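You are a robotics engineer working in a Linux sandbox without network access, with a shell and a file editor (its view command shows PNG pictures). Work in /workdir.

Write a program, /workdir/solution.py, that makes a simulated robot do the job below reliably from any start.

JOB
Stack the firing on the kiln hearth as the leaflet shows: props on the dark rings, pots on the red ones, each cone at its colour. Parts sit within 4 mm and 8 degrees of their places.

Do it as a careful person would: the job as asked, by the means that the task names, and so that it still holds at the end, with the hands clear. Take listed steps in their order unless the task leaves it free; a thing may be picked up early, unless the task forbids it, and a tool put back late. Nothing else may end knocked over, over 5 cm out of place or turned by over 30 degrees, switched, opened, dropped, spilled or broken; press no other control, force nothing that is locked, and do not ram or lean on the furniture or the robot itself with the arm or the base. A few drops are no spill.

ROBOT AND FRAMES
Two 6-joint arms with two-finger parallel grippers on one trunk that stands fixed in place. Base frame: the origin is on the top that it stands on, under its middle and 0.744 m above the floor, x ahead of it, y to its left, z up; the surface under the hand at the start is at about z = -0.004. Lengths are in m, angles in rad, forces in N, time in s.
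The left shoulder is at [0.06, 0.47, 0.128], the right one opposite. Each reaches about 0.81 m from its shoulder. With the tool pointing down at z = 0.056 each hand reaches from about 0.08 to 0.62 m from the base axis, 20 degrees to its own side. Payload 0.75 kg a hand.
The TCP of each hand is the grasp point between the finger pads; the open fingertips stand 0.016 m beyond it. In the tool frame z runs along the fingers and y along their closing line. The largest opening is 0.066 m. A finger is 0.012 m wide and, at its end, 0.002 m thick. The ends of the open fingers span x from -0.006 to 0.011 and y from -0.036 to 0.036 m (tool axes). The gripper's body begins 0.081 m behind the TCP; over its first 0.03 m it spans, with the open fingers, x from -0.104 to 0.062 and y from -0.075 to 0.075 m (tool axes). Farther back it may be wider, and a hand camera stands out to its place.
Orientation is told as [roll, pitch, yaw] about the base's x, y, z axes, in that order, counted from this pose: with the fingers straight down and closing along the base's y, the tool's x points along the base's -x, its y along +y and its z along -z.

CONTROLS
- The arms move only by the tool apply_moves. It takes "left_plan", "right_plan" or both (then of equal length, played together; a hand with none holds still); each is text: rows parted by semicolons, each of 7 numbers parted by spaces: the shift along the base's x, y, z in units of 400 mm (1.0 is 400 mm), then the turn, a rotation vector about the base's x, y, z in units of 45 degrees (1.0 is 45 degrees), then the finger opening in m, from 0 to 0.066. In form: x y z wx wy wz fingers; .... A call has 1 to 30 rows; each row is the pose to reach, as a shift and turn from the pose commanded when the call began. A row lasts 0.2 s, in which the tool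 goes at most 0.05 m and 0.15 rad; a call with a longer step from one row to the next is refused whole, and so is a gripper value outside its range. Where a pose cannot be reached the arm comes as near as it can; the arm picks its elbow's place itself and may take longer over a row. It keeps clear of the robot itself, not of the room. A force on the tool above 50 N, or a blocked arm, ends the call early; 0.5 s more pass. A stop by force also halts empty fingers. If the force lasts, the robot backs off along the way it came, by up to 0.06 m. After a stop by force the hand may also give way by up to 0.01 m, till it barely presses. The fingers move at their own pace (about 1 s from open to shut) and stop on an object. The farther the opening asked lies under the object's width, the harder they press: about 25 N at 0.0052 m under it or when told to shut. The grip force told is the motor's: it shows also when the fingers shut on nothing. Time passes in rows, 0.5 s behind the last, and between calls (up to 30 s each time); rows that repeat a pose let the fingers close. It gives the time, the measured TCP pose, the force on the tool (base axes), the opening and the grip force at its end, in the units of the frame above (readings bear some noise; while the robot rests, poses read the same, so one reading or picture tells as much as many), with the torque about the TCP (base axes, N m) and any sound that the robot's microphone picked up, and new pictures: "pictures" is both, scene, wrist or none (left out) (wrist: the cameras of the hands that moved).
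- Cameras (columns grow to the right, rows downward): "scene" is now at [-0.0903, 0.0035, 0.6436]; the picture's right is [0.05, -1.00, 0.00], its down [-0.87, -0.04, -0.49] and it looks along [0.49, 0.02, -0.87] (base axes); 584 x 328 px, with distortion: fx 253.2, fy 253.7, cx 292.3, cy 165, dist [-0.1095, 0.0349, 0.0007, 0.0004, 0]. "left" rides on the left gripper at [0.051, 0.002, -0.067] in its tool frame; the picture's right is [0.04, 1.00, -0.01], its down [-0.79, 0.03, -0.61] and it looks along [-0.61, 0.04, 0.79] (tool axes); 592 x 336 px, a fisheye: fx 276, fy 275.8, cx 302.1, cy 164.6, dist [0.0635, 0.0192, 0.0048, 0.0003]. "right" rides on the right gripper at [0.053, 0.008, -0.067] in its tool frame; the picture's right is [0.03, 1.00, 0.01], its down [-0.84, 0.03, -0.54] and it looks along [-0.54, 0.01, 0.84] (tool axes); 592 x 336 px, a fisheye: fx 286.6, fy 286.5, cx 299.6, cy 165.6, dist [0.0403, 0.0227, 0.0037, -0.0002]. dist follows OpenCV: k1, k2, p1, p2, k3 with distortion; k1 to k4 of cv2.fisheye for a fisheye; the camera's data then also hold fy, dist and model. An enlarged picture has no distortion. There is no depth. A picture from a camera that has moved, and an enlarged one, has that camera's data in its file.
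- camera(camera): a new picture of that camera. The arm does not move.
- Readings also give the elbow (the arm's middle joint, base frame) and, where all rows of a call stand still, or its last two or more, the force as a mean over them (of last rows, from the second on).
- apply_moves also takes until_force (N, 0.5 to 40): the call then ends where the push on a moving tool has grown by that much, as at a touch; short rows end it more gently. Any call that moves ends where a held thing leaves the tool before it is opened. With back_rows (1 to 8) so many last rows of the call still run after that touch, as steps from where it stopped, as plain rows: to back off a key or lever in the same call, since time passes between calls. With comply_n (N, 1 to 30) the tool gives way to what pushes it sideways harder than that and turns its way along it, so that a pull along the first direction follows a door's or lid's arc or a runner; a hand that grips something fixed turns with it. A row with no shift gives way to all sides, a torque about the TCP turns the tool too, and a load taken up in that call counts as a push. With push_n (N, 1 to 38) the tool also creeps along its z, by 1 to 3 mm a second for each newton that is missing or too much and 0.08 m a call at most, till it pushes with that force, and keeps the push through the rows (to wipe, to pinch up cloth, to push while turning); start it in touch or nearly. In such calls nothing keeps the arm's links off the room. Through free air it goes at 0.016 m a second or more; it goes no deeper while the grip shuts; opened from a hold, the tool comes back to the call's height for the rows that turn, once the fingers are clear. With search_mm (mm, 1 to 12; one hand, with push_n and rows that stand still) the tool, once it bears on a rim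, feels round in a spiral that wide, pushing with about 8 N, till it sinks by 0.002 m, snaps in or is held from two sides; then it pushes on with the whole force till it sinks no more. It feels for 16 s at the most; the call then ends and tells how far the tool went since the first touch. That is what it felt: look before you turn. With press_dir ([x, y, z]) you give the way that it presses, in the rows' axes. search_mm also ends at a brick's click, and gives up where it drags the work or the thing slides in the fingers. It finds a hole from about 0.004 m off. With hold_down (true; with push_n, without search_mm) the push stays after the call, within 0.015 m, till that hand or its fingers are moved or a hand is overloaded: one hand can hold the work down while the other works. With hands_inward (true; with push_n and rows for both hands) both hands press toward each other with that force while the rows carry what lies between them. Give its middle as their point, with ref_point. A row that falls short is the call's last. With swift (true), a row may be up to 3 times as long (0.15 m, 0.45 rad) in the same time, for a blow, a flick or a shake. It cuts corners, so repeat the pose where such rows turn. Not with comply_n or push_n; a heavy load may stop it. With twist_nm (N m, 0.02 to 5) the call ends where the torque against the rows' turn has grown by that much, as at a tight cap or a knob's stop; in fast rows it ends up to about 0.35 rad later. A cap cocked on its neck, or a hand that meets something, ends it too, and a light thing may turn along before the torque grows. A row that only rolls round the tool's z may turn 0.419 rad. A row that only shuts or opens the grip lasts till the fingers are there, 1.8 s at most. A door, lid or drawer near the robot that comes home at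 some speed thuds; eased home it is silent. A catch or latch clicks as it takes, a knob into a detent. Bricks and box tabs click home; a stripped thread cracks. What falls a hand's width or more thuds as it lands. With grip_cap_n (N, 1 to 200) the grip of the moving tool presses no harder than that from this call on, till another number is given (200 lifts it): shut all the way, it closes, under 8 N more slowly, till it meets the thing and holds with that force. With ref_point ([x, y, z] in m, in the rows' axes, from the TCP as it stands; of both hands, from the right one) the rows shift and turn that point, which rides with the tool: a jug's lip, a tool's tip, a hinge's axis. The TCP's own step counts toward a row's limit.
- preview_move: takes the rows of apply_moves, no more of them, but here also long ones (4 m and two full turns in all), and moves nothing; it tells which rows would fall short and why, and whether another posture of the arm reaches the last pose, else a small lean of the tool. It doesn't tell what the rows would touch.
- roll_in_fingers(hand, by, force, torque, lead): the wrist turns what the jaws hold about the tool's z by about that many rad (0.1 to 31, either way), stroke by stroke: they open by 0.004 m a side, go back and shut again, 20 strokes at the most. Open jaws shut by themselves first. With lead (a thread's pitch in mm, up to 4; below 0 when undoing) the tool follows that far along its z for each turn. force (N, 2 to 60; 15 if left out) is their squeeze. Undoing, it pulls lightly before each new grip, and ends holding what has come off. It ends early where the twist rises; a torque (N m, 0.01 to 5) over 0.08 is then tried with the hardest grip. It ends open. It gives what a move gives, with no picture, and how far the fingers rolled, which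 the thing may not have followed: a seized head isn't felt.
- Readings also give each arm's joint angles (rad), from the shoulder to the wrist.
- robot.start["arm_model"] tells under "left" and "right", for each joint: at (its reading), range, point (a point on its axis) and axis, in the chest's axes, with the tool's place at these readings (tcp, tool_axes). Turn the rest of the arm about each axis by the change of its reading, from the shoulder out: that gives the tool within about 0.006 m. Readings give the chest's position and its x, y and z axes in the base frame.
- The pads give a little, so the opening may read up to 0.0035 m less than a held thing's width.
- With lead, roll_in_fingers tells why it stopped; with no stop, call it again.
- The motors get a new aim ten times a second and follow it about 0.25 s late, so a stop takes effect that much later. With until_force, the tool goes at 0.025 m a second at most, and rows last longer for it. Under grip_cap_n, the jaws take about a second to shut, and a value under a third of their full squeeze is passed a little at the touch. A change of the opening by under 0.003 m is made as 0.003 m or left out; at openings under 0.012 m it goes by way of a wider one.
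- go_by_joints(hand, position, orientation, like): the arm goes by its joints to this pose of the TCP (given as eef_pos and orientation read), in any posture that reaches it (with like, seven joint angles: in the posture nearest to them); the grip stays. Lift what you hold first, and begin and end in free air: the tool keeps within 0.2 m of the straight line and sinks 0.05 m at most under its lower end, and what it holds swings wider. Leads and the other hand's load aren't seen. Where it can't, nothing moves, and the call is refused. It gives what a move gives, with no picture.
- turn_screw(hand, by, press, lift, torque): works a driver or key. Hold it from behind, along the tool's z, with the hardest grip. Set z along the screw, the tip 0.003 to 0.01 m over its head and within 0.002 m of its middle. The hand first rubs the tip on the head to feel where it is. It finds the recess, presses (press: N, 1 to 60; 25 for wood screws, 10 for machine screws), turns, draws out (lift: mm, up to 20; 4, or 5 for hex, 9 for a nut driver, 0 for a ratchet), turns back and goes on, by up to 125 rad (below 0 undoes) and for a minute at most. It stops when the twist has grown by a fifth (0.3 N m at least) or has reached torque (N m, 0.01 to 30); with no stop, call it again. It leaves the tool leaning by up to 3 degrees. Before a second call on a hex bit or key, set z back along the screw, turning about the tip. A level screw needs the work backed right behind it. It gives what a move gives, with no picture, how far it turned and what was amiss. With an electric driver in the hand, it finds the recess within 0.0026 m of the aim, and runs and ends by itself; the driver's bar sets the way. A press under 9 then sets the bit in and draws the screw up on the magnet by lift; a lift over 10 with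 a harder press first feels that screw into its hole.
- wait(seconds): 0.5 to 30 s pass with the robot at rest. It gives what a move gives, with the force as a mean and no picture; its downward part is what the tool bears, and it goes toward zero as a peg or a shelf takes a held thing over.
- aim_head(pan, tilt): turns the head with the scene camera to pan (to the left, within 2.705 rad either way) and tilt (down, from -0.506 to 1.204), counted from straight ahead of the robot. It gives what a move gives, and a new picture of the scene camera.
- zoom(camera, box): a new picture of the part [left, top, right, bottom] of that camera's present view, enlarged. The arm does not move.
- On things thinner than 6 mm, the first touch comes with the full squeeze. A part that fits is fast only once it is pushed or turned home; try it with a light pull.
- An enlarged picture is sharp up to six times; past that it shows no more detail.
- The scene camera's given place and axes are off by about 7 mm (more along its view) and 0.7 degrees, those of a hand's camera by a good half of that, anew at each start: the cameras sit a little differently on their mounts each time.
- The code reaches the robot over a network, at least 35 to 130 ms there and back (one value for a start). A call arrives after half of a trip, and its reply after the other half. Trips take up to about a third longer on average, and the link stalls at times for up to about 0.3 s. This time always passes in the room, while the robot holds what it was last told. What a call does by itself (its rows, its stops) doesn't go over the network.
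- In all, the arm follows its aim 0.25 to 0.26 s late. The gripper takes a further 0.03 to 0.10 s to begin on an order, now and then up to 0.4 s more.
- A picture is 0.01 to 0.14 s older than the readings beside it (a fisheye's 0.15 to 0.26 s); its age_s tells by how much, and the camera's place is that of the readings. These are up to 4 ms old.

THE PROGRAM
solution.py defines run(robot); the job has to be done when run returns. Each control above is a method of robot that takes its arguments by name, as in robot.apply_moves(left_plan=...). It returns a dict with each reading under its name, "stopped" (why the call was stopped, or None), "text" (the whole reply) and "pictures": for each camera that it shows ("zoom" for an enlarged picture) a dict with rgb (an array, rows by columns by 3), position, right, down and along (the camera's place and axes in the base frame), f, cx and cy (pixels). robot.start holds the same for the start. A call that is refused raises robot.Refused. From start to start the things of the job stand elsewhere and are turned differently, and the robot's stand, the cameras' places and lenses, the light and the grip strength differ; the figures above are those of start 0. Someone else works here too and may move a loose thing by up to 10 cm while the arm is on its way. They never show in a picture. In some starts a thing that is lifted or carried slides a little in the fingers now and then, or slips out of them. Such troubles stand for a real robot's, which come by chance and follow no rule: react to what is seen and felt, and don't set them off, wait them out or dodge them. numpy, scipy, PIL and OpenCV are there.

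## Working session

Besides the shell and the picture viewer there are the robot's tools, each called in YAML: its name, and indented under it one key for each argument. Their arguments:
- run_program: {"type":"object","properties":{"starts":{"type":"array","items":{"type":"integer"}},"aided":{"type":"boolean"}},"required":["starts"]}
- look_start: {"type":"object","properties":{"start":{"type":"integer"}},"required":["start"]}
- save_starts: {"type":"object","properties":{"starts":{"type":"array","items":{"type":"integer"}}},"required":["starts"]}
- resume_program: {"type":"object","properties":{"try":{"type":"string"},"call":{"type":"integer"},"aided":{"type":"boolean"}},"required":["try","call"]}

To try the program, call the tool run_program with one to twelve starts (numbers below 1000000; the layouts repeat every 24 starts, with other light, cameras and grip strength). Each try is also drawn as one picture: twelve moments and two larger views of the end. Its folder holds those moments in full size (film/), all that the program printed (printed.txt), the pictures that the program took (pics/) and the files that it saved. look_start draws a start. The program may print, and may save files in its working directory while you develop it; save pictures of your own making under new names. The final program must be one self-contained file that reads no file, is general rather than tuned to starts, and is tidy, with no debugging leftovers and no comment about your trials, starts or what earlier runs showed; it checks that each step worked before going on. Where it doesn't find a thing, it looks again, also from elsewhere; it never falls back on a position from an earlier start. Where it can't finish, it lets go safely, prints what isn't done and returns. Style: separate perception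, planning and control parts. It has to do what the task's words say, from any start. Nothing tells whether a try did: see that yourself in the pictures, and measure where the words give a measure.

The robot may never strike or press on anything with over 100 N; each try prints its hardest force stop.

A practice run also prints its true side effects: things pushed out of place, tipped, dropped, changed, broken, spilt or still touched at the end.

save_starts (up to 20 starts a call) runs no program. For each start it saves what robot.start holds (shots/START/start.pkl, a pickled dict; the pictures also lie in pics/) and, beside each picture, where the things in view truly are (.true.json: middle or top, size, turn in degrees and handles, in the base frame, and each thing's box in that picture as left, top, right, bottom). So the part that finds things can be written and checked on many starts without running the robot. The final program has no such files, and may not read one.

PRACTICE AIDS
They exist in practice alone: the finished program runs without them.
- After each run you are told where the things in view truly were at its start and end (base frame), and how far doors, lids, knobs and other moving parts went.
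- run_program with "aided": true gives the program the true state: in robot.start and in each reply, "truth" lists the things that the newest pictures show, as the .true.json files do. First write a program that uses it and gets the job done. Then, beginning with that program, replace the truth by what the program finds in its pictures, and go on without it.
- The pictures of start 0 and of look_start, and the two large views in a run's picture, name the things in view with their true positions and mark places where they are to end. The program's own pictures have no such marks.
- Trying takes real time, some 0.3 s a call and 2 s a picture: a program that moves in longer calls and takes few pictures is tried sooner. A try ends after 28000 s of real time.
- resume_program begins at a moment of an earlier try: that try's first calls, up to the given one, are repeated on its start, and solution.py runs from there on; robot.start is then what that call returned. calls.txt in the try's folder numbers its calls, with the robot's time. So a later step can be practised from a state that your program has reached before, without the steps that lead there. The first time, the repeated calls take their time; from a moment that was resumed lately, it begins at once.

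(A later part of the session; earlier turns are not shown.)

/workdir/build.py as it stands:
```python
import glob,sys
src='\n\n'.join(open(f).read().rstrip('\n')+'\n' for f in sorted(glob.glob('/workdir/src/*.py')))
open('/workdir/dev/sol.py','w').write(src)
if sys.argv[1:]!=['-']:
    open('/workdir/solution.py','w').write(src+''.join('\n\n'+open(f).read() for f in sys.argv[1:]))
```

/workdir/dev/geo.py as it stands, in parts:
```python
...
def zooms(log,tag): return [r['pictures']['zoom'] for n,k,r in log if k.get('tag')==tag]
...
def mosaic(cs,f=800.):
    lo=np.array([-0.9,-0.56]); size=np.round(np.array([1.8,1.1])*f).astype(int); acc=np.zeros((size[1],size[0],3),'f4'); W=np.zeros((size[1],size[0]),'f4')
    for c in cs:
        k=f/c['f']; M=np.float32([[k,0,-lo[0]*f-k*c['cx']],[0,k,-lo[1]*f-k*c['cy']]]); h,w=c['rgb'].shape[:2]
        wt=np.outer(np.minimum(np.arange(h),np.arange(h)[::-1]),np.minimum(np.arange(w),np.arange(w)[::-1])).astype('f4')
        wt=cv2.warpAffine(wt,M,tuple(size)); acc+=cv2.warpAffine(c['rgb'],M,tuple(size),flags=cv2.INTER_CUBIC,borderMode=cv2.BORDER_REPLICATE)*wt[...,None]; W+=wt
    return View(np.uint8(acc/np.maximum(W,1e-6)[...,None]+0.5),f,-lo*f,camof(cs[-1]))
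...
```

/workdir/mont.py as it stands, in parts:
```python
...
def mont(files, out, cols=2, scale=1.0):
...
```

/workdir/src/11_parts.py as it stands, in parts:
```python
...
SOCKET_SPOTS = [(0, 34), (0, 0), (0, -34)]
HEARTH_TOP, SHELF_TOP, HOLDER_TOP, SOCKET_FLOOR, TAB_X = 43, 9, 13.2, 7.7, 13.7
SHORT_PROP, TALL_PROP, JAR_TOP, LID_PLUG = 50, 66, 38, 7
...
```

```bash
cd /workdir && cat dev/base.py dev/geo.py dev/fit3.py mont.py
```

```text
import numpy as np, pickle, time
from scipy.spatial.transform import Rotation as Rot
R0=np.diag([-1.,1.,-1.])
def Rof(rpy): return Rot.from_euler('xyz',rpy).as_matrix()@R0
class X:
    def __init__(s,robot):
        s.r=robot; s.last=robot.start; s.log=[('start',{},robot.start)]
        s.p={h:np.array(s.last[h+'_eef_pos']) for h in('left','right')}
        s.R={h:Rof([0,0,s.last[h+'_orientation'][2]]) for h in('left','right')}
        s.o={'left':0.066,'right':0.066}
    def call(s,name,tag=None,**k):
        r=getattr(s.r,name)(**k)
        if 'left_eef_pos' in r: s.last=r
        s.log.append((name,dict(k,tag=tag,cmd={h:(s.p[h].copy(),s.R[h].copy()) for h in s.p},state={a:b for a,b in s.last.items() if a not in('pictures','text','truth','arm_model')}),r))
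        return r
    def go(s,h,p=None,rpy=None,o=None,step=0.04,hold=0,tag=None,**k):
        p=s.p[h] if p is None else np.array(p,float); R=s.R[h] if rpy is None else Rof(rpy)
        if o is not None: s.o[h]=o
        d=p-s.p[h]; w=Rot.from_matrix(R@s.R[h].T).as_rotvec()
        n=int(max(1,np.ceil(np.linalg.norm(d)/step),np.ceil(np.linalg.norm(w)/0.14)))
        rows=[np.r_[d*min(i+1,n)/n/0.4,w*min(i+1,n)/n/(np.pi/4),s.o[h]] for i in range(n+hold)]
        s.p[h]=p; s.R[h]=R
        return s.call('apply_moves',tag=tag,**{h+'_plan':';'.join(' '.join('%.6f'%v for v in r) for r in rows)},**k)
    def err(s,h):
        return np.round((np.array(s.last[h+'_eef_pos'])-s.p[h])*1000,1), np.round(np.degrees(Rot.from_matrix(Rof(s.last[h+'_orientation'])@s.R[h].T).as_rotvec()),2)
    def save(s): pickle.dump(s.log,open('log.pkl','wb'))
SH={'left':np.array([0.06,0.47,0.128]),'right':np.array([0.06,-0.47,0.128])}
SG={'left':np.array([-1,1,1,-1,1,-1.]),'right':np.ones(6)}
def Rz(a): c,s=np.cos(a),np.sin(a); return np.array([[c,-s,0],[s,c,0],[0,0,1]])
def Ry(a): c,s=np.cos(a),np.sin(a); return np.array([[c,0,s],[0,1,0],[-s,0,c]])
UP=np.array([0.05955,0,0.3]); L1=np.linalg.norm(UP); A1=np.arctan2(UP[0],UP[2]); L2=0.3; L3=0.1997
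def fk(h,q):
    R=Rz(q[0])@Ry(q[1]); p=SH[h]+R@UP; R=R@Ry(q[2]); p=p+R[:,2]*L2
    R=R@Rz(q[3])@Ry(q[4])@Rz(q[5]); return p+R[:,2]*L3,R
def ik(h,p,R):
    w=p-R[:,2]*L3-SH[h]; d=np.linalg.norm(w); r=np.hypot(w[0],w[1])
    if d>L1+L2-0.004: return None
    q0=np.arctan2(w[1],w[0]); b=np.arccos((d*d-L1*L1-L2*L2)/(2*L1*L2))
    a=np.arctan2(r,w[2])-np.arctan2(L2*np.sin(b),L1+L2*np.cos(b))
    q1=a-A1; q2=b+A1; M=(Rz(q0)@Ry(q1+q2)).T@R
    return np.array([q0,q1,q2,np.arctan2(M[1,2],M[0,2]),np.arccos(M[2,2]),np.arctan2(M[2,1],-M[2,0])])
def qof(r,h): return np.delete(r[h+'_joint angles'],2)*SG[h]
def tool(yaw,lean): return Rz(yaw)@Ry(np.pi-lean)
def go2(s,tg,step=0.04,hold=0,tag=None,nmin=1,**k):
    D={h:(tg[h][0]-s.p[h],Rot.from_matrix(tg[h][1]@s.R[h].T).as_rotvec()) for h in tg}
    n=int(max([nmin]+[max(np.ceil(np.linalg.norm(d)/step),np.ceil(np.linalg.norm(w)/0.14)) for d,w in D.values()]))
    for h,(d,w) in D.items():
        rows=[np.r_[d*min(i+1,n)/n/0.4,w*min(i+1,n)/n/(np.pi/4),s.o[h]] for i in range(n+hold)]
        s.p[h],s.R[h]=np.array(tg[h][0],float),tg[h][1]
        k[h+'_plan']=';'.join(' '.join('%.6f'%v for v in r) for r in rows)
    return s.call('apply_moves',tag=tag,**k)
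import cv2
def distort(c,xy):
    xy=np.asarray(xy,float); k=c['dist']; r2=(xy**2).sum(-1,keepdims=True)
    if c['model']=='fisheye':
        r=np.sqrt(r2)+1e-9; t=np.arctan(r); d=xy*t*(1+k[0]*t**2+k[1]*t**4+k[2]*t**6+k[3]*t**8)/r
    else: d=xy*(1+k[0]*r2+k[1]*r2**2)
    return d*[c['f'],c['fy']]+[c['cx'],c['cy']]
def zbox(c,cx,cy,half):
    (l,a),(r,b),(_,m)=distort(c,[[cx-half,cy],[cx+half,cy],[np.clip(0,cx-half,cx+half),cy]])
    H,W=c['rgb'].shape[:2]; v=np.clip((m+(a if cx<0 else b))/2,6,H-6)
    return [int(max(0,l)),int(v-6),int(min(W,r+1)),int(v+6)]
def zoom_at(x,cam,pts,margin=1.15,tag=None):
    c0=x.r.start['pictures'][cam]
    if cam=='scene': c=x.scene; P=c['position']; R=np.array([c['right'],c['down'],c['along']]).T
    else:
        st=x.r.start; T=Rof(x.last[cam+'_orientation'])@Rof(st[cam+'_orientation']).T
        P=x.last[cam+'_eef_pos']+T@(c0['position']-st[cam+'_eef_pos']); R=T@np.array([c0['right'],c0['down'],c0['along']]).T
    v=(np.array(pts)-P)@R; n=v[:,:2]/v[:,2:]; lo,hi=n.min(0),n.max(0); m=(lo+hi)/2
    half=max(hi[0]-lo[0],(hi[1]-lo[1])*(584/327 if cam=='scene' else 1))/2*margin
    return x.call('zoom',tag=tag,camera=cam,box=zbox(c0,m[0],m[1],half))
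def park(x):
    go2(x,{h:(np.array([x.p[h][0],x.p[h][1],0.28]),tool(0,0.2)) for h in x.p})
    go2(x,{'left':(np.array([0.33,0.5,0.28]),tool(0,0)),'right':(np.array([0.33,-0.5,0.28]),tool(0,0))})
    x.call('aim_head',pan=0.0,tilt=1.08); x.scene=x.call('camera',camera='scene')['pictures']['scene']
def survey(x):
    for cy in(-0.36,0.0,0.34):
        for cx in (-0.55,0,0.55):
            x.call('zoom',tag='tile',camera='scene',box=zbox(x.scene,cx,cy,0.34))
from sol import *
import pickle
def camof(c): 
    R=np.array([c['right'],c['down'],c['along']]).T; u,_,vt=np.linalg.svd(R); return pose(c['position'],u@vt)
def viewof(c): return View(c['rgb'],c['f'],(c['cx'],c['cy']),camof(c))
def zooms(log,tag): return [r['pictures']['zoom'] for n,k,r in log if k.get('tag')==tag]
def draw(view,items,scale=1,crop=None):
    im=cv2.resize(view.rgb[...,::-1],None,fx=scale,fy=scale,interpolation=cv2.INTER_CUBIC)
    allp=[]
    for o,T in items:
        px=(view.pixels(apply(T,o.points))+0.5)*scale-0.5; m=np.abs(o.misses(T)); allp+=list(px)
        for p,e,w in zip(px,m,o.weights): cv2.circle(im,tuple(np.round(p*16).astype(int)),12,(0,255,0) if e<1.5 and w>0.3 else (0,0,255),-1,cv2.LINE_AA,4)
    if crop:
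        allp=np.array(allp); c=(allp.min(0)+allp.max(0))/2; im=cv2.getRectSubPix(im,(crop,crop),tuple(map(float,c)))
    return im
G=dict(px=102.5,py=44.,pr=14.8,cx=38.,cy=36.,cr=23.4,hl=290.,hw=170.,hh=30.,vx=63.6,vr=20.4,sx=27.2,sw=23.,sl=44.,jx=73.6,jr=26.6,ox=-81.4,ow=41.,ol=109.,W=125.,px2=102.5,T=9.)
def rings(g,z): return [(circle(g['pr'],z,x,y),UP,1.6) for x,y in((g['px2'],0),(-g['px'],g['py']),(-g['px'],-g['py']))]
def hearth(g):
    z=g['hh']; top=rectangle(g['hl'],g['hw'],z)
    return Shape([],[(top,UP,0)]+rings(g,z)+[(circle(g['cr'],z,a*g['cx'],b*g['cy'],40),UP,1.6) for a in(-1,1) for b in(-1,1)],block(rectangle(g['hl'],g['hw'],0),top),spacing=9.1)
def shelf(g,marks):
    T=g['T']; top=rectangle(240,g['W'],T); holes=[rectangle(g['sw'],g['sl'],T,a*g['sx']) for a in(-1,1)]
    return Shape(block(top*[1,1,0],top)[:-1],marks+[(h,UP,0) for h in holes+[top]],pierced(top,holes,0)+[f for h in holes for f in walls(h,h*[1,1,0])],spacing=7.3)
def beige(g): return shelf(g,rings(g,g['T'])+[(circle(g['vr'],g['T'],a*g['vx'],0,40),UP,1.6) for a in(-1,1)])
def grey(g): return shelf(g,[(circle(g['jr'],g['T'],g['jx'],0,40),UP,1.6),(rectangle(g['ow'],g['ol'],g['T'],g['ox']),UP,1.6)])
def S(s): return np.diag([s,s,s,1.])
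def geofit(g,keys,groups,iters=(8,4,3,2,2),sig=2.0):
    """groups: dict(items=[(view,builder,screens?)],fn=values->placements,x,spread)"""
    g=dict(g); g0=dict(g)
    for reach in iters:
        B={b for gr in groups for _,b in gr['items']}; sh={b:b(g) for b in B}
        D={}
        for b in B:
            D[b]=[]
            class Rec(dict):
                def __getitem__(s,k): used.add(k); return dict.__getitem__(s,k)
            used=set(); b(Rec(g))
            for k in keys:
                if k not in used: D[b].append(sh[b].points*0); continue
                for e in(1e-3,-1e-3):
                    p=b({**g,k:g[k]+e}).points
                    if p.shape==sh[b].points.shape: D[b].append((p-sh[b].points)/e); break
        H=np.eye(len(keys))/sig**2; r=np.array([g[k]-g0[k] for k in keys])/sig**2; soft=max(reach/3,0.7)
        for gr in groups:
            for _ in range(2):
                O=[Outline(v,sh[b],T,limit=600).match(reach) for (v,b),T in zip(gr['items'],gr['fn'](gr['x']))]
                gr['x'],_=adjust(O,gr['fn'],gr['x'],gr['spread'],soft)
            gr['O']=O; Ts=gr['fn'](gr['x'])
            f=lambda x:np.concatenate([o.misses(T) for o,T in zip(O,gr['fn'](x))]); now=f(gr['x'])
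            Jx=np.stack([(f(gr['x']+1e-3*row)-now)/1e-3 for row in np.diag(gr['spread'])],1); Jg=[]
            for o,T,(v,b) in zip(O,Ts,gr['items']):
                idx=np.array([np.argmin(length(sh[b].points-p)) for p in o.points],int); base=v.pixels(apply(T,o.points))
                Jg.append(np.stack([((v.pixels(apply(T,o.points+0.01*d[idx]))-base)*o.across).sum(1)/0.01 for d in D[b]],1))
            Jg=np.vstack(Jg); w=np.concatenate([o.weights for o in O])/(1+(now/soft)**2)**2/(2*soft)**2
            A=Jx.T@(Jx*w[:,None])+np.eye(Jx.shape[1]); C=Jx.T@(Jg*w[:,None])
            H+=Jg.T@(Jg*w[:,None])-C.T@np.linalg.solve(A,C); r+=Jg.T@(w*now); gr['K']=np.linalg.solve(A,C)
        d=-np.linalg.solve(H,r)
        for k,e in zip(keys,d): g[k]+=e
        for gr in groups: gr['x']=gr['x']-gr['spread']*(gr['K']@d)
    print(' '.join('%s=%.2f(%.2f)'%(k,g[k],e) for k,e in zip(keys,np.sqrt(np.diag(np.linalg.inv(H))))))
    return g
def mosaic(cs,f=800.):
    lo=np.array([-0.9,-0.56]); size=np.round(np.array([1.8,1.1])*f).astype(int); acc=np.zeros((size[1],size[0],3),'f4'); W=np.zeros((size[1],size[0]),'f4')
    for c in cs:
        k=f/c['f']; M=np.float32([[k,0,-lo[0]*f-k*c['cx']],[0,k,-lo[1]*f-k*c['cy']]]); h,w=c['rgb'].shape[:2]
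        wt=np.outer(np.minimum(np.arange(h),np.arange(h)[::-1]),np.minimum(np.arange(w),np.arange(w)[::-1])).astype('f4')
        wt=cv2.warpAffine(wt,M,tuple(size)); acc+=cv2.warpAffine(c['rgb'],M,tuple(size),flags=cv2.INTER_CUBIC,borderMode=cv2.BORDER_REPLICATE)*wt[...,None]; W+=wt
    return View(np.uint8(acc/np.maximum(W,1e-6)[...,None]+0.5),f,-lo*f,camof(cs[-1]))
G.update(px=102.,px2=102.,pr=14.6,cr=23.,hl=290.,hh=43.,vx=63.,vr=20.,sx=27.,sw=24.,jx=74.,jr=26.,ox=-80.,ow=40.,ol=110.)
G.update(p_r=12.8,p_b=5.5,p_c=0.8,p_h=50.,p_t=66., c_r=21.,c_h=40.,c_i=18.,c_g=16.5,c_gz=4.,c_z=14.,c_r1=20.5,
 j_r=24.,j_h=38.,j_i=20.5,j_g=21.5,j_gz=4.,j_z=10., v_r=18.,v_g=14.,v_gz=4.,v_z1=15.,v_z2=30.,v_n=9.,v_z3=44.,v_z4=50.,v_n2=8.5,v_l=10.5,v_h=56.,v_i=8.5,
 l_r=25.,l_z1=7.,l_z2=10.,l_z3=13.,l_k=7.,l_h=27.,l_t=5.5,l_z4=25.,
 k_d=16.,k_b=18.,k_f=12.,k_h=13.,k_x0=-7.,k_x1=6.5,k_w=8.,k_H=53.,k_X0=-7.,k_X1=-4.,k_W=1.8,
 h_w=36.,h_l=106.,h_h=13.,h_p=34.,h_d=19.,h_b=21.,h_f=15.,h_x=0.,h_z=6.,t_x=14.,t_w=5.,t_l=16.)
def band(r,z): c=circle(r+0.05,z); return (c,unit(c*[1,1,0])+[0,0,-0.3],0)
def prop(g,h): r,c=g['p_r'],g['p_c']; return Shape(lathe([(0,0),(r,0),(r,h-c),(r-c,h),(g['p_b'],h),(g['p_b'],0)]),spacing=2.23)
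def short(g): return prop(g,g['p_h'])
def tall(g): return prop(g,g['p_t'])
def cup(g): return Shape(lathe([(0,g['c_gz']),(g['c_g'],g['c_gz']),(g['c_r1'],g['c_z']),(g['c_r'],g['c_h']-.8),(g['c_r']-.8,g['c_h']),(g['c_i'],g['c_h']),(g['c_i'],14),(13,5),(0,4.9)]),spacing=2.53)
def jar(g): return Shape(lathe([(0,g['j_gz']),(g['j_g'],g['j_gz']),(g['j_r'],g['j_z']),(g['j_r'],g['j_h']-1),(g['j_r']-1,g['j_h']),(g['j_i'],g['j_h']),(g['j_i'],10),(16,5),(0,4.9)]),spacing=2.53)
def vase(g): return Shape(lathe([(0,g['v_gz']),(g['v_g'],g['v_gz']),(g['v_r'],g['v_z1']),(g['v_r'],g['v_z2']),(g['v_n'],g['v_z3']),(g['v_n2'],g['v_z4']),(g['v_l'],g['v_h']),(g['v_i'],g['v_h']),(6,48),(6,8)]),spacing=2.23)
def lid(g): return Shape(lathe([(0,g['l_z1']),(g['l_r'],g['l_z1']),(g['l_r'],g['l_z2']),(g['l_k'],g['l_z3']),(g['l_k'],g['l_z4']),(g['l_t'],g['l_h']),(0,g['l_h'])]),spacing=2.03)
def cone(g):
    tri=lambda a,b,w,z:np.array([[a,-w,z],[b,0,z],[a,w,z]])
    return Shape(block(trapezium(g['k_d'],g['k_b'],g['k_f'],0),trapezium(g['k_d'],g['k_b'],g['k_f'],g['k_h']))+block(tri(g['k_x0'],g['k_x1'],g['k_w'],g['k_h']),tri(g['k_X0'],g['k_X1'],g['k_W'],g['k_H'])),spacing=1.03)
def holder(g):
    z=g['h_h']; top=rectangle(g['h_w'],g['h_l'],z); holes=[trapezium(g['h_d'],g['h_b'],g['h_f'],z,g['h_x'],a*g['h_p']) for a in(-1,0,1)]; low=lambda h:h*[1,1,0]+[0,0,g['h_z']]
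    return Shape(walls(top*[1,1,0],top)+[top],[(h,UP,0) for h in holes]+[(rectangle(g['t_w'],g['t_l'],z,g['t_x'],a*g['h_p']),UP,0) for a in(-1,0,1)],spacing=2.03)
def holder2(g):
    z=g['h_h']; top=rectangle(g['h_w'],g['h_l'],z); holes=[trapezium(g['h_d'],g['h_b'],g['h_f'],z,g['h_x'],a*g['h_p']) for a in(-1,0,1)]; low=lambda h:h*[1,1,0]+[0,0,g['h_z']]
    return Shape(block(top*[1,1,0],top)[:-1],[(h,UP,0) for h in holes+[top]+[low(h) for h in holes]]+[(rectangle(g['t_w'],g['t_l'],z,g['t_x'],a*g['h_p']),UP,0) for a in(-1,0,1)],pierced(top,holes,1),spacing=2.03)
def coarse(em,shape,Ts,reach):
    best=(-1,)
    for T in Ts:
        sc,sh=em.slide(Outline(em.view,shape,T,limit=150),reach); i=np.unravel_index(sc.argmax(),sc.shape)
        if sc[i]>best[0]: best=(sc[i],T,sh[i])
    return best

G.update(p_r=13.,p_b=5.9,p_c=1.,c_i=17.3,c_g=17.9,c_gz=5.,c_f=16.,c_r1=20.5,j_i=20.,j_g=22.,j_gz=4.,j_f=20.,j_z=10.,v_g=15.,v_gz=5.,v_f=13.,v_z1=14.,v_z2=31.,v_n=10.3,v_n2=10.,v_l=12.,v_i=10.2,v_h=56.5,
 l_z1=7.,l_z2=10.,l_z3=14.,l_k=7.3,l_k2=7.5,l_t=6.,k_d=16.57,k_h=13.57,k_x0=-7.3,k_x1=7.3,k_w=7.6,k_H=54.,k_X0=1.5,k_X1=5.5,k_W=2.,h_h=13.2,h_d=19.5,h_b=21.6,h_f=14.75,h_z=7.7,t_x=13.7)
def prop(g,h): r,c=g['p_r'],g['p_c']; return Shape(lathe([(0,0.5),(r,0.5),(r,h-c),(g['p_b'],h),(g['p_b'],1)]),spacing=2.23)
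def cup(g): return Shape(lathe([(0,g['c_gz']),(g['c_g'],g['c_gz']),(g['c_r1'],g['c_z']),(g['c_r'],g['c_h']-.8),(g['c_i'],g['c_h']),(g['c_i'],14)]),plain=lathe([(g['c_i'],14),(13,6),(0,6)]),spacing=2.53)
def jar(g): return Shape(lathe([(0,g['j_gz']),(g['j_g'],g['j_gz']),(g['j_r'],g['j_z']),(g['j_r'],g['j_h']-.8),(g['j_i'],g['j_h']),(g['j_i'],10)]),plain=lathe([(g['j_i'],10),(16,6),(0,6)]),spacing=2.53)
def vase(g): return Shape(lathe([(0,g['v_gz']),(g['v_g'],g['v_gz']),(g['v_r'],g['v_z1']),(g['v_r'],g['v_z2']),(g['v_n'],g['v_z3']),(g['v_n2'],g['v_z4']),(g['v_l'],g['v_h']-.7),(g['v_i'],g['v_h']),(7,48),(7,8)]),spacing=2.23)
def lid(g): return Shape(lathe([(0,g['l_z1']),(g['l_r'],g['l_z1']),(g['l_r'],g['l_z2']),(g['l_k'],g['l_z3']),(g['l_k2'],g['l_z4']),(g['l_t'],g['l_h']),(0,g['l_h'])]),spacing=2.03)
from geo import *; import time
SH={'short prop':prop_shape(50),'tall prop':prop_shape(66),'tasting cup':cup_shape,'bud vase':vase_shape,'salt jar':jar_shape,'salt jar lid':lid_shape,'beige kiln shelf':beige_shelf_shape,'grey kiln shelf':grey_shelf_shape}
SH={k:f(1) for k,f in SH.items()}; HS=hearth_shape(1)
def inner(v,shape,T):
    m=np.zeros(v.rgb.shape[:2],np.uint8)
    for t in v.pixels(apply(T,shape.triangles)): cv2.fillConvexPoly(m,np.int32(t*16),1,8,4)
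    return v.features[cv2.erode(m,np.ones((5,5)))>0]
if __name__=='__main__':
  cal=pickle.load(open('cal.pkl','rb')); np.set_printoptions(precision=2,suppress=True,linewidth=200); col={}
  for s in cal:
    log=pickle.load(open(f'/workdir/runs/007_start{s}/log.pkl','rb')); tr=log[0][2]['truth']; c=cal[s]; M=mosaic(zooms(log,'tile')); em=EdgeMap(M,1.5); sc=tr[6]['size'][0]/0.24
    P=[upright(*t['centre'][:2],t['centre'][2]-0.0045*sc if 'shelf' in t['name'] else c['tz'],t['yaw']*DEG) for t in tr]; shp=[SH[t['name']] for t in tr]
    Ci=inverse(M.camera); shifts=np.array([coarse(em,a,[Ci@p@S(sc)],35)[2] for a,p in zip(shp,P)])
    from scipy.optimize import least_squares
    mid=np.array([t['centre'] for t in tr]); px=M.project(mid)+shifts
    x0=least_squares(lambda x:np.r_[(M.pixels(apply(inverse(nudged(M.camera,x)),mid))-px).ravel(),x/0.01],np.zeros(6),loss='cauchy').x
    Hc=inverse(c['C'])@c['H']; H=nudged(M.camera,x0)@Hc; Vv=View(M.rgb,M.focal,M.centre,nudged(M.camera,x0)); p=Vv.on_level(M.pixels(apply(Hc,[0,0,0.043*sc])),c['tz']+0.043*sc); H=upright(p[0],p[1],c['tz'],yaw_of(H))
    def fn(x):
        Ci=inverse(nudged(M.camera,x[:6])); s_=S(sc+x[6])
        return [Ci@nudged(H,[x[7],x[8],x[9],0,0,x[10]])@s_]+[Ci@nudged(p,[*x[11+4*i:14+4*i],0,0,x[14+4*i]])@s_ for i,p in enumerate(P)]
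    sp=np.array([.01]*3+[.015]*3+[.0015,.03,.03,.003,.1]+[.0003,.0003,.0002,.006]*16)
    x,_,O=fit([(M,a,()) for a in [HS]+shp],fn,sp,(6,4,2,2),np.r_[x0,np.zeros(len(sp)-6)]); Ts=fn(x)
    print(s,x[:3]*1000,x[3:6]/DEG,'ds %.4f hz %.1f'%(x[6],x[9]*1000),np.array([o.support(T,1) for o,T in zip(O,Ts)]))
    c.update(C=nudged(M.camera,x[:6]),s=sc+x[6],H=nudged(H,[x[7],x[8],x[9],0,0,x[10]]),P=[(t['name'],nudged(p,[*x[11+4*i:14+4*i],0,0,x[14+4*i]])) for i,(p,t) in enumerate(zip(P,tr))])
    white=np.median(inner(M,HS,Ts[0]),0); c['white']=white; col.setdefault('white',[]).append(white); col.setdefault('table',[]).append(np.median(M.features[450:600,500:1100].reshape(-1,3),0)-white)
    for t,a,T in zip(tr,shp,Ts[1:]): col.setdefault(t['name'],[]).append(np.median(inner(M,a,T),0)-white)
  for k,v in col.items(): v=np.array(v); print(k,v.mean(0),v.std(0),v.min(0),v.max(0))
  pickle.dump(cal,open('cal2.pkl','wb'))
import sys, cv2, numpy as np
def mont(files, out, cols=2, scale=1.0):
    ims=[cv2.imread(f) if isinstance(f,str) else f for f in files]
    h=max(i.shape[0] for i in ims); w=max(i.shape[1] for i in ims)
    rows=(len(ims)+cols-1)//cols
    M=np.zeros((rows*h,cols*w,3),np.uint8)
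    for k,i in enumerate(ims):
        M[(k//cols)*h:(k//cols)*h+i.shape[0],(k%cols)*w:(k%cols)*w+i.shape[1]]=i
    if scale!=1: M=cv2.resize(M,None,fx=scale,fy=scale,interpolation=cv2.INTER_CUBIC if scale>1 else cv2.INTER_AREA)
    cv2.imwrite(out,M)
if __name__=='__main__':
    mont(sys.argv[4:],sys.argv[1],int(sys.argv[2]),float(sys.argv[3]))
```

```bash
cd /workdir && sed -n 75,200p solution.py; ls runs/008_start0 runs/008_start0/pics | head -80; cat > dev/t1.py <<'E'
from geo import *
import sys; sys.path.append('..'); from mont import mont
ims=[]
for s in (0,5):
    log=pickle.load(open(f'/workdir/runs/007_start{s}/log.pkl','rb')); M=mosaic(zooms(log,'tile')); ims.append(M.rgb[...,::-1])
mont(ims,'/workdir/pics/m.png',1,1)
print({k:(v if not isinstance(v,dict) else list(v)) for k,v in log[0][2].items() if k not in('truth','text')})
print({k:v for k,v in log[0][2]['pictures']['left'].items() if k!='rgb'})
E
cd dev && python3 t1.py
```

```text
    x.call('aim_head',pan=0.0,tilt=1.08); x.scene=x.call('camera',camera='scene')['pictures']['scene']
def survey(x):
    for cy in(-0.36,0.0,0.34):
        for cx in (-0.55,0,0.55):
            x.call('zoom',tag='tile',camera='scene',box=zbox(x.scene,cx,cy,0.34))
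def ball(p,r): return [np.array(p)+r*np.array(d) for d in [(1,0,0),(-1,0,0),(0,1,0),(0,-1,0),(0,0,1),(0,0,-1)]]
def run(robot):
    x=X(robot); park(x); h='right'
    def look(name,p,r,yaw,lean,back=0.075):
        R=tool(yaw,lean); cam=np.array([0.052,0.008,-0.067]); d=np.array([-0.40,0,0.92]); d/=np.linalg.norm(d)
        tcp=np.array(p)-R@(cam+d*(0.09+back))
        while tcp[2]<0.10: tcp-=R@d*0.005
        if ik(h,tcp,R) is None: print('no',name); return
        go2(x,{h:(tcp+[0,0,0.03],R)}); r_=go2(x,{h:(tcp,R)},hold=2); print(name,r_['stopped'])
        zoom_at(x,h,ball(p,r),1.0,tag=name)
    for yaw,lean in((0,0.0),(1.2,0.3),(-1.2,0.3),(0.3,0.55)): look('cone',[0.245,-0.352,0.018],0.04,yaw,lean)
    look('holder',[0.43,-0.29,0.008],0.065,0.1,0.4)
    look('jar',[0.355,-0.283,0.014],0.045,0.0,0.6)
    look('lid',[0.294,-0.169,0.009],0.045,0.9,0.7)
    look('vase',[0.503,-0.336,0.023],0.045,0.9,0.7)
    look('cup',[0.25,-0.086,0.015],0.045,0.9,0.7)
    look('prop',[0.442,-0.166,0.028],0.05,0.6,0.6)
    R=tool(0.9,0.3); go2(x,{h:(np.array([0.35,-0.05,0.15]),R)}); 
    for o in (0.066,0.03,0.0):
        x.o[h]=o; go2(x,{h:(np.array([0.36,0.0,0.07]),R)},hold=5); x.call('zoom',tag='fingers',camera=h,box=[90,160,510,170])
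    x.o[h]=0.066
    for yaw in (0,1.57,3.0):
        go2(x,{h:(np.array([0.33,-0.1,0.2]),tool(yaw-0.23,0))},hold=4); zoom_at(x,'scene',ball([0.33,-0.1,0.25],0.11),1.0,tag='hand')
    x.save()
runs/008_start0:
calls.txt
film
film.png
log.pkl
pics
printed.txt
solution.py

runs/008_start0/pics:
000_left.json
000_left.png
000_right.json
000_right.png
000_scene.json
000_scene.png
003_scene.json
003_scene.png
004_scene.json
004_scene.png
007_zoom.json
007_zoom.png
011_zoom.json
011_zoom.png
015_zoom.json
015_zoom.png
019_zoom.json
019_zoom.png
022_zoom.json
022_zoom.png
026_zoom.json
026_zoom.png
029_zoom.json
029_zoom.png
033_zoom.json
033_zoom.png
036_zoom.json
036_zoom.png
040_zoom.json
040_zoom.png
043_zoom.json
043_zoom.png
046_zoom.json
046_zoom.png
048_zoom.json
048_zoom.png
051_zoom.json
051_zoom.png
053_zoom.json
053_zoom.png
056_zoom.json
056_zoom.png
{'stopped': None, 't': 0.0, 'left_eef_pos': [0.3949, 0.4697, 0.2044], 'left_orientation': [0.002, 0.009, 0.0], 'left_ft_force': [-0.8, -0.1, -1.2], 'left_wrist_torque': [-0.03, -0.01, 0.03], 'left_opening': 0.0659, 'left_grip_force': 0.1, 'left_joint angles': [0.003, -0.07, 0.0, 1.733, -0.002, 1.489, 0.003], 'left_elbow': [0.098, 0.4702, 0.4311], 'right_eef_pos': [0.3091, -0.3202, 0.3282], 'right_orientation': [-0.005, 0.007, 0.0], 'right_ft_force': [0.0, 0.8, 0.7], 'right_wrist_torque': [0.02, -0.01, 0.02], 'right_opening': 0.0659, 'right_grip_force': 0.0, 'right_joint angles': [0.541, -0.171, 0.0, 1.422, 0.0, 1.899, 0.541], 'right_elbow': [0.0671, -0.4659, 0.4339], 'chest position': [-0.0001, 0.0002, 0.1278], 'chest axes': [[1.0, 0.0004, 0.0], [-0.0004, 1.0, 0.0], [0.0, 0.0, 1.0]], 'head pan, tilt': [0.079, 0.99], 'pictures': ['scene', 'right', 'left'], 'arm_model': ['left', 'right']}
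{'position': array([0.3485, 0.4647, 0.2744]), 'right': array([-0.041 ,  0.9962,  0.0771]), 'down': array([ 0.8621, -0.0037,  0.5067]), 'along': array([ 0.5051,  0.0872, -0.8586]), 'f': 295.4, 'cx': 311.6, 'cy': 168.6, 'fy': 295.2, 'dist': array([0.0413, 0.0143, 0.0043, 0.0008]), 'model': 'fisheye', 'age_s': 0.24}
```

View /workdir/pics/m.png

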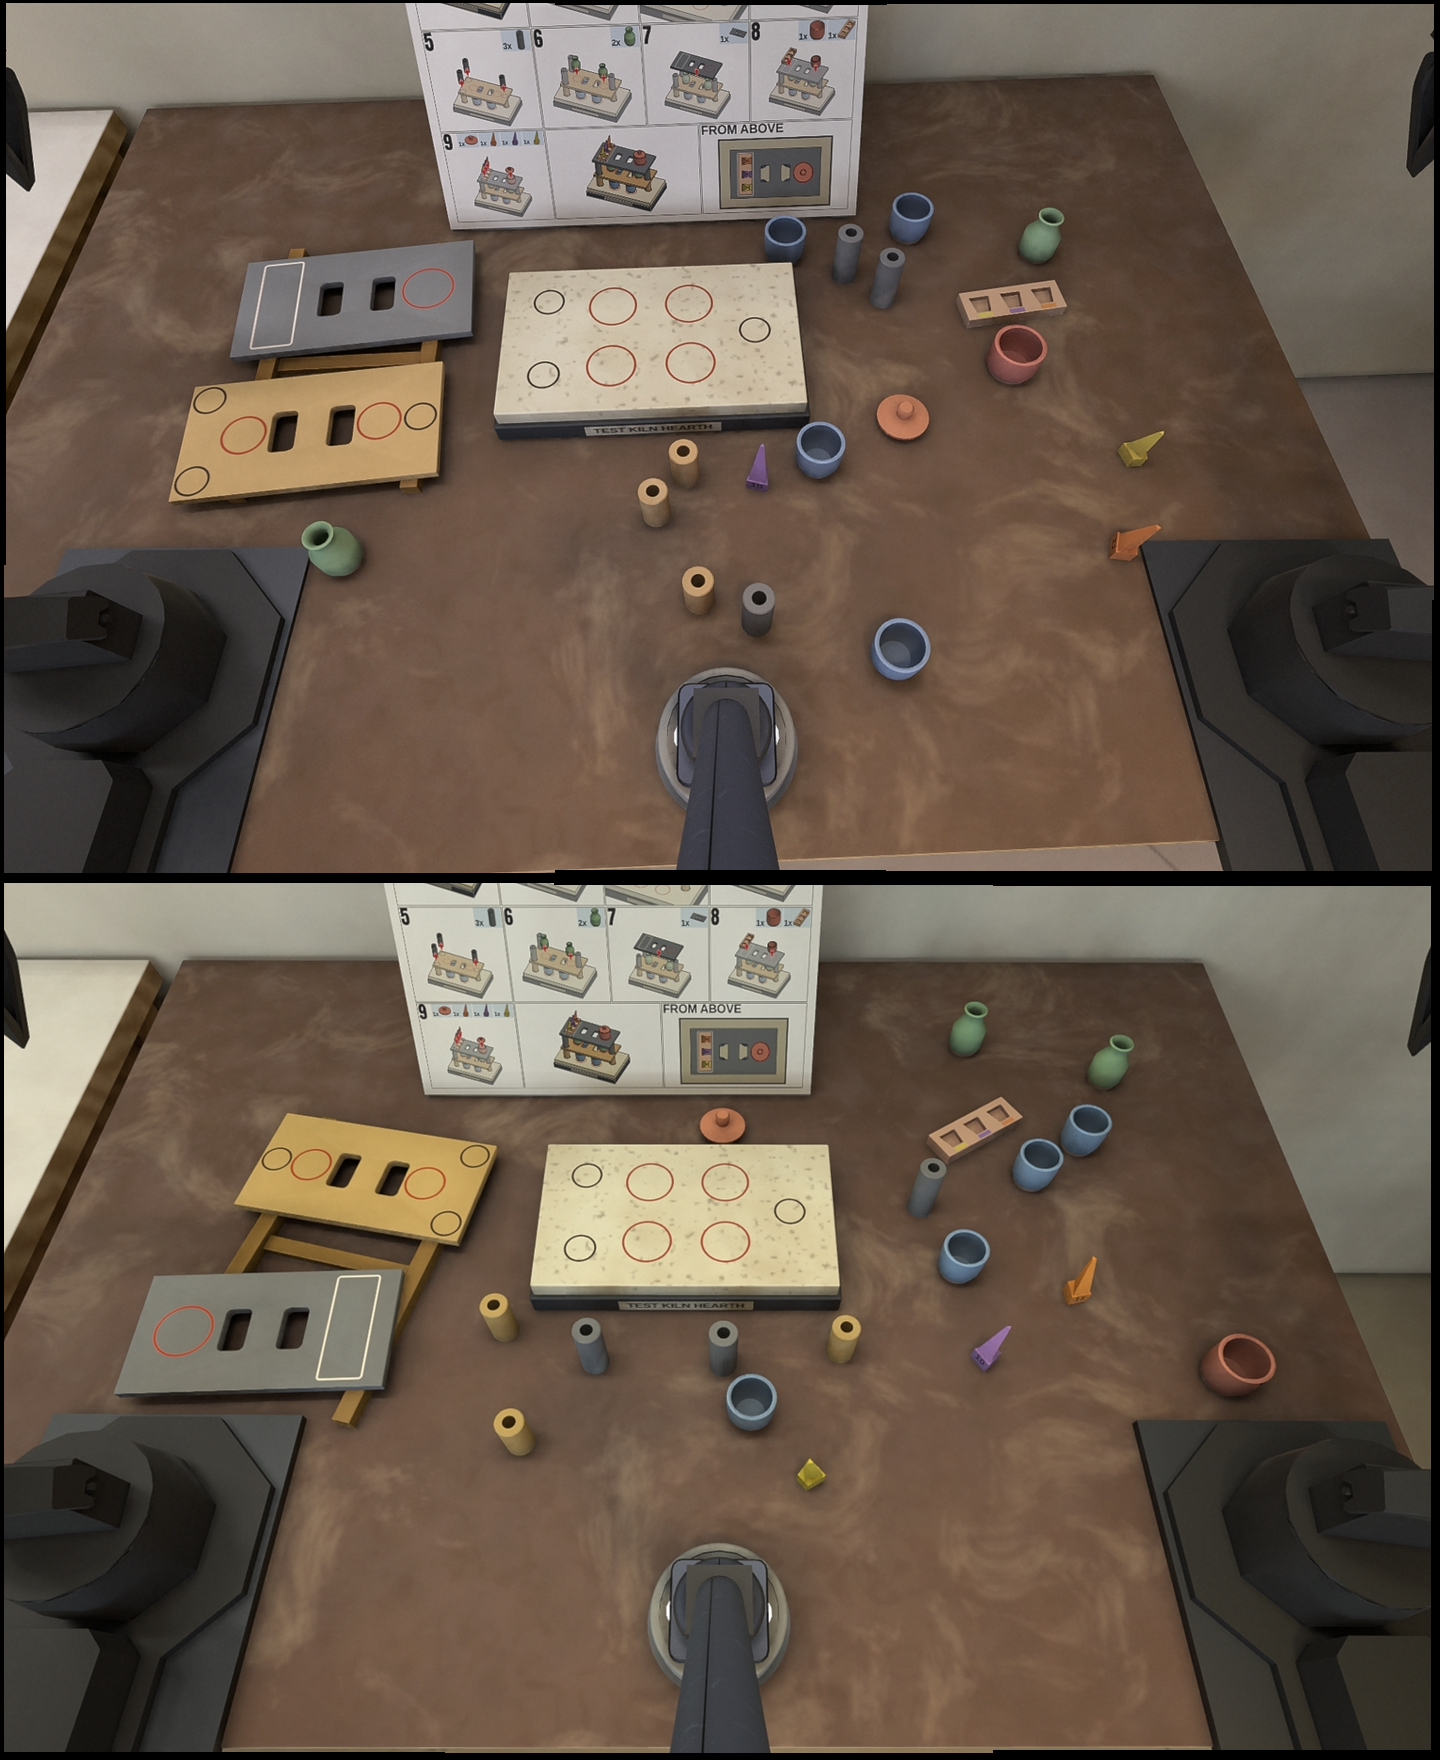

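```bash
cd /workdir && sed -i 's/= 43, 9, 13.2/= 45, 9, 13.2/' src/11_parts.py && python3 build.py - && cat > dev/t1.py <<'E'
from geo import *
np.set_printoptions(precision=2,suppress=True,linewidth=200)
cal=pickle.load(open('cal2.pkl','rb'))
pts={0:dict(yellow=[(1133,452),(1148,441)],orange=[(1128,545),(1142,536)],purple=[(759,470),(757,484)],holder=[(997,303),(1030,298)],lid=[(890,425)],leaflet=[(570,200)],wall=[(1000,40)],plate=[(250,570),(150,650)],rack=[(330,360)],streak=[(577,690)],trunk=[(730,740),(668,740)]),
5:dict(yellow=[(810,592)],orange=[(1080,408),(1087,393)],purple=[(990,474)],holder=[(965,252),(988,238)],lid=[(708,248)],leaflet=[(540,190)],wall=[(1000,40)],plate=[(250,560),(150,650)],rack=[(330,374)],streak=[(1085,360)],trunk=[(715,740),(660,740)])}
for s in pts:
    log=pickle.load(open(f'/workdir/runs/007_start{s}/log.pkl','rb')); M=mosaic(zooms(log,'tile')); F=cv2.blur(M.features,(5,5))
    for k,v in pts[s].items(): print(s,k,[F[b,a]-cal[s]['white'] for a,b in v])
print(np.array([c['white'] for c in cal.values()]).T)
E
cd dev && python3 t1.py | sed 's/array//g; s/, dtype=float32//g'; cd ..; python3 mont.py pics/m.png 3 0.8 runs/008_start0/pics/{043,046,048,051,053,056}_zoom.png
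```

```text
0 yellow [([-0.42,  0.09,  0.58]), ([-0.4 ,  0.07,  0.55])]
0 orange [([-0.62,  0.4 ,  0.48]), ([-0.57,  0.4 ,  0.5 ])]
0 purple [([-0.57,  0.2 , -0.39]), ([-0.96,  0.2 , -0.32])]
0 holder [([-0.22,  0.14,  0.14]), ([-0.24,  0.14,  0.14])]
0 lid [([-0.28,  0.33,  0.3 ])]
0 leaflet [([-0.08, -0.03, -0.13])]
0 wall [([-0.41, -0.03, -0.05])]
0 plate [([-1.04, -0.06, -0.18]), ([-1.32, -0.03, -0.11])]
0 rack [([-0.89,  0.23,  0.48])]
0 streak [([-0.55,  0.15,  0.15])]
0 trunk [([-0.98, -0.06, -0.26]), ([-0.42,  0.  , -0.06])]
5 yellow [([-0.51,  0.04,  0.64])]
5 orange [([-0.47,  0.35,  0.62]), ([-0.44,  0.35,  0.66])]
5 purple [([-0.49,  0.2 , -0.44])]
5 holder [([-0.25,  0.16,  0.1 ]), ([-0.26,  0.16,  0.09])]
5 lid [([-0.38,  0.34,  0.27])]
5 leaflet [([-0.03, -0.04, -0.17])]
5 wall [([-0.31, -0.04, -0.15])]
5 plate [([-0.84, -0.07, -0.21]), ([-1.71,  0.02, -0.1 ])]
5 rack [([-0.66,  0.2 ,  0.5 ])]
5 streak [([-0.67,  0.13,  0.07])]
5 trunk [([-0.99, -0.07, -0.29]), ([-0.48, -0.  , -0.07])]
[[5.31 5.49 5.35 5.4  5.41 5.37 5.49 5.28 5.4  5.42 5.41]
 [0.06 0.02 0.11 0.   0.17 0.05 0.05 0.01 0.07 0.08 0.04]
 [0.14 0.2  0.22 0.17 0.36 0.23 0.27 0.11 0.27 0.1  0.2 ]]
```

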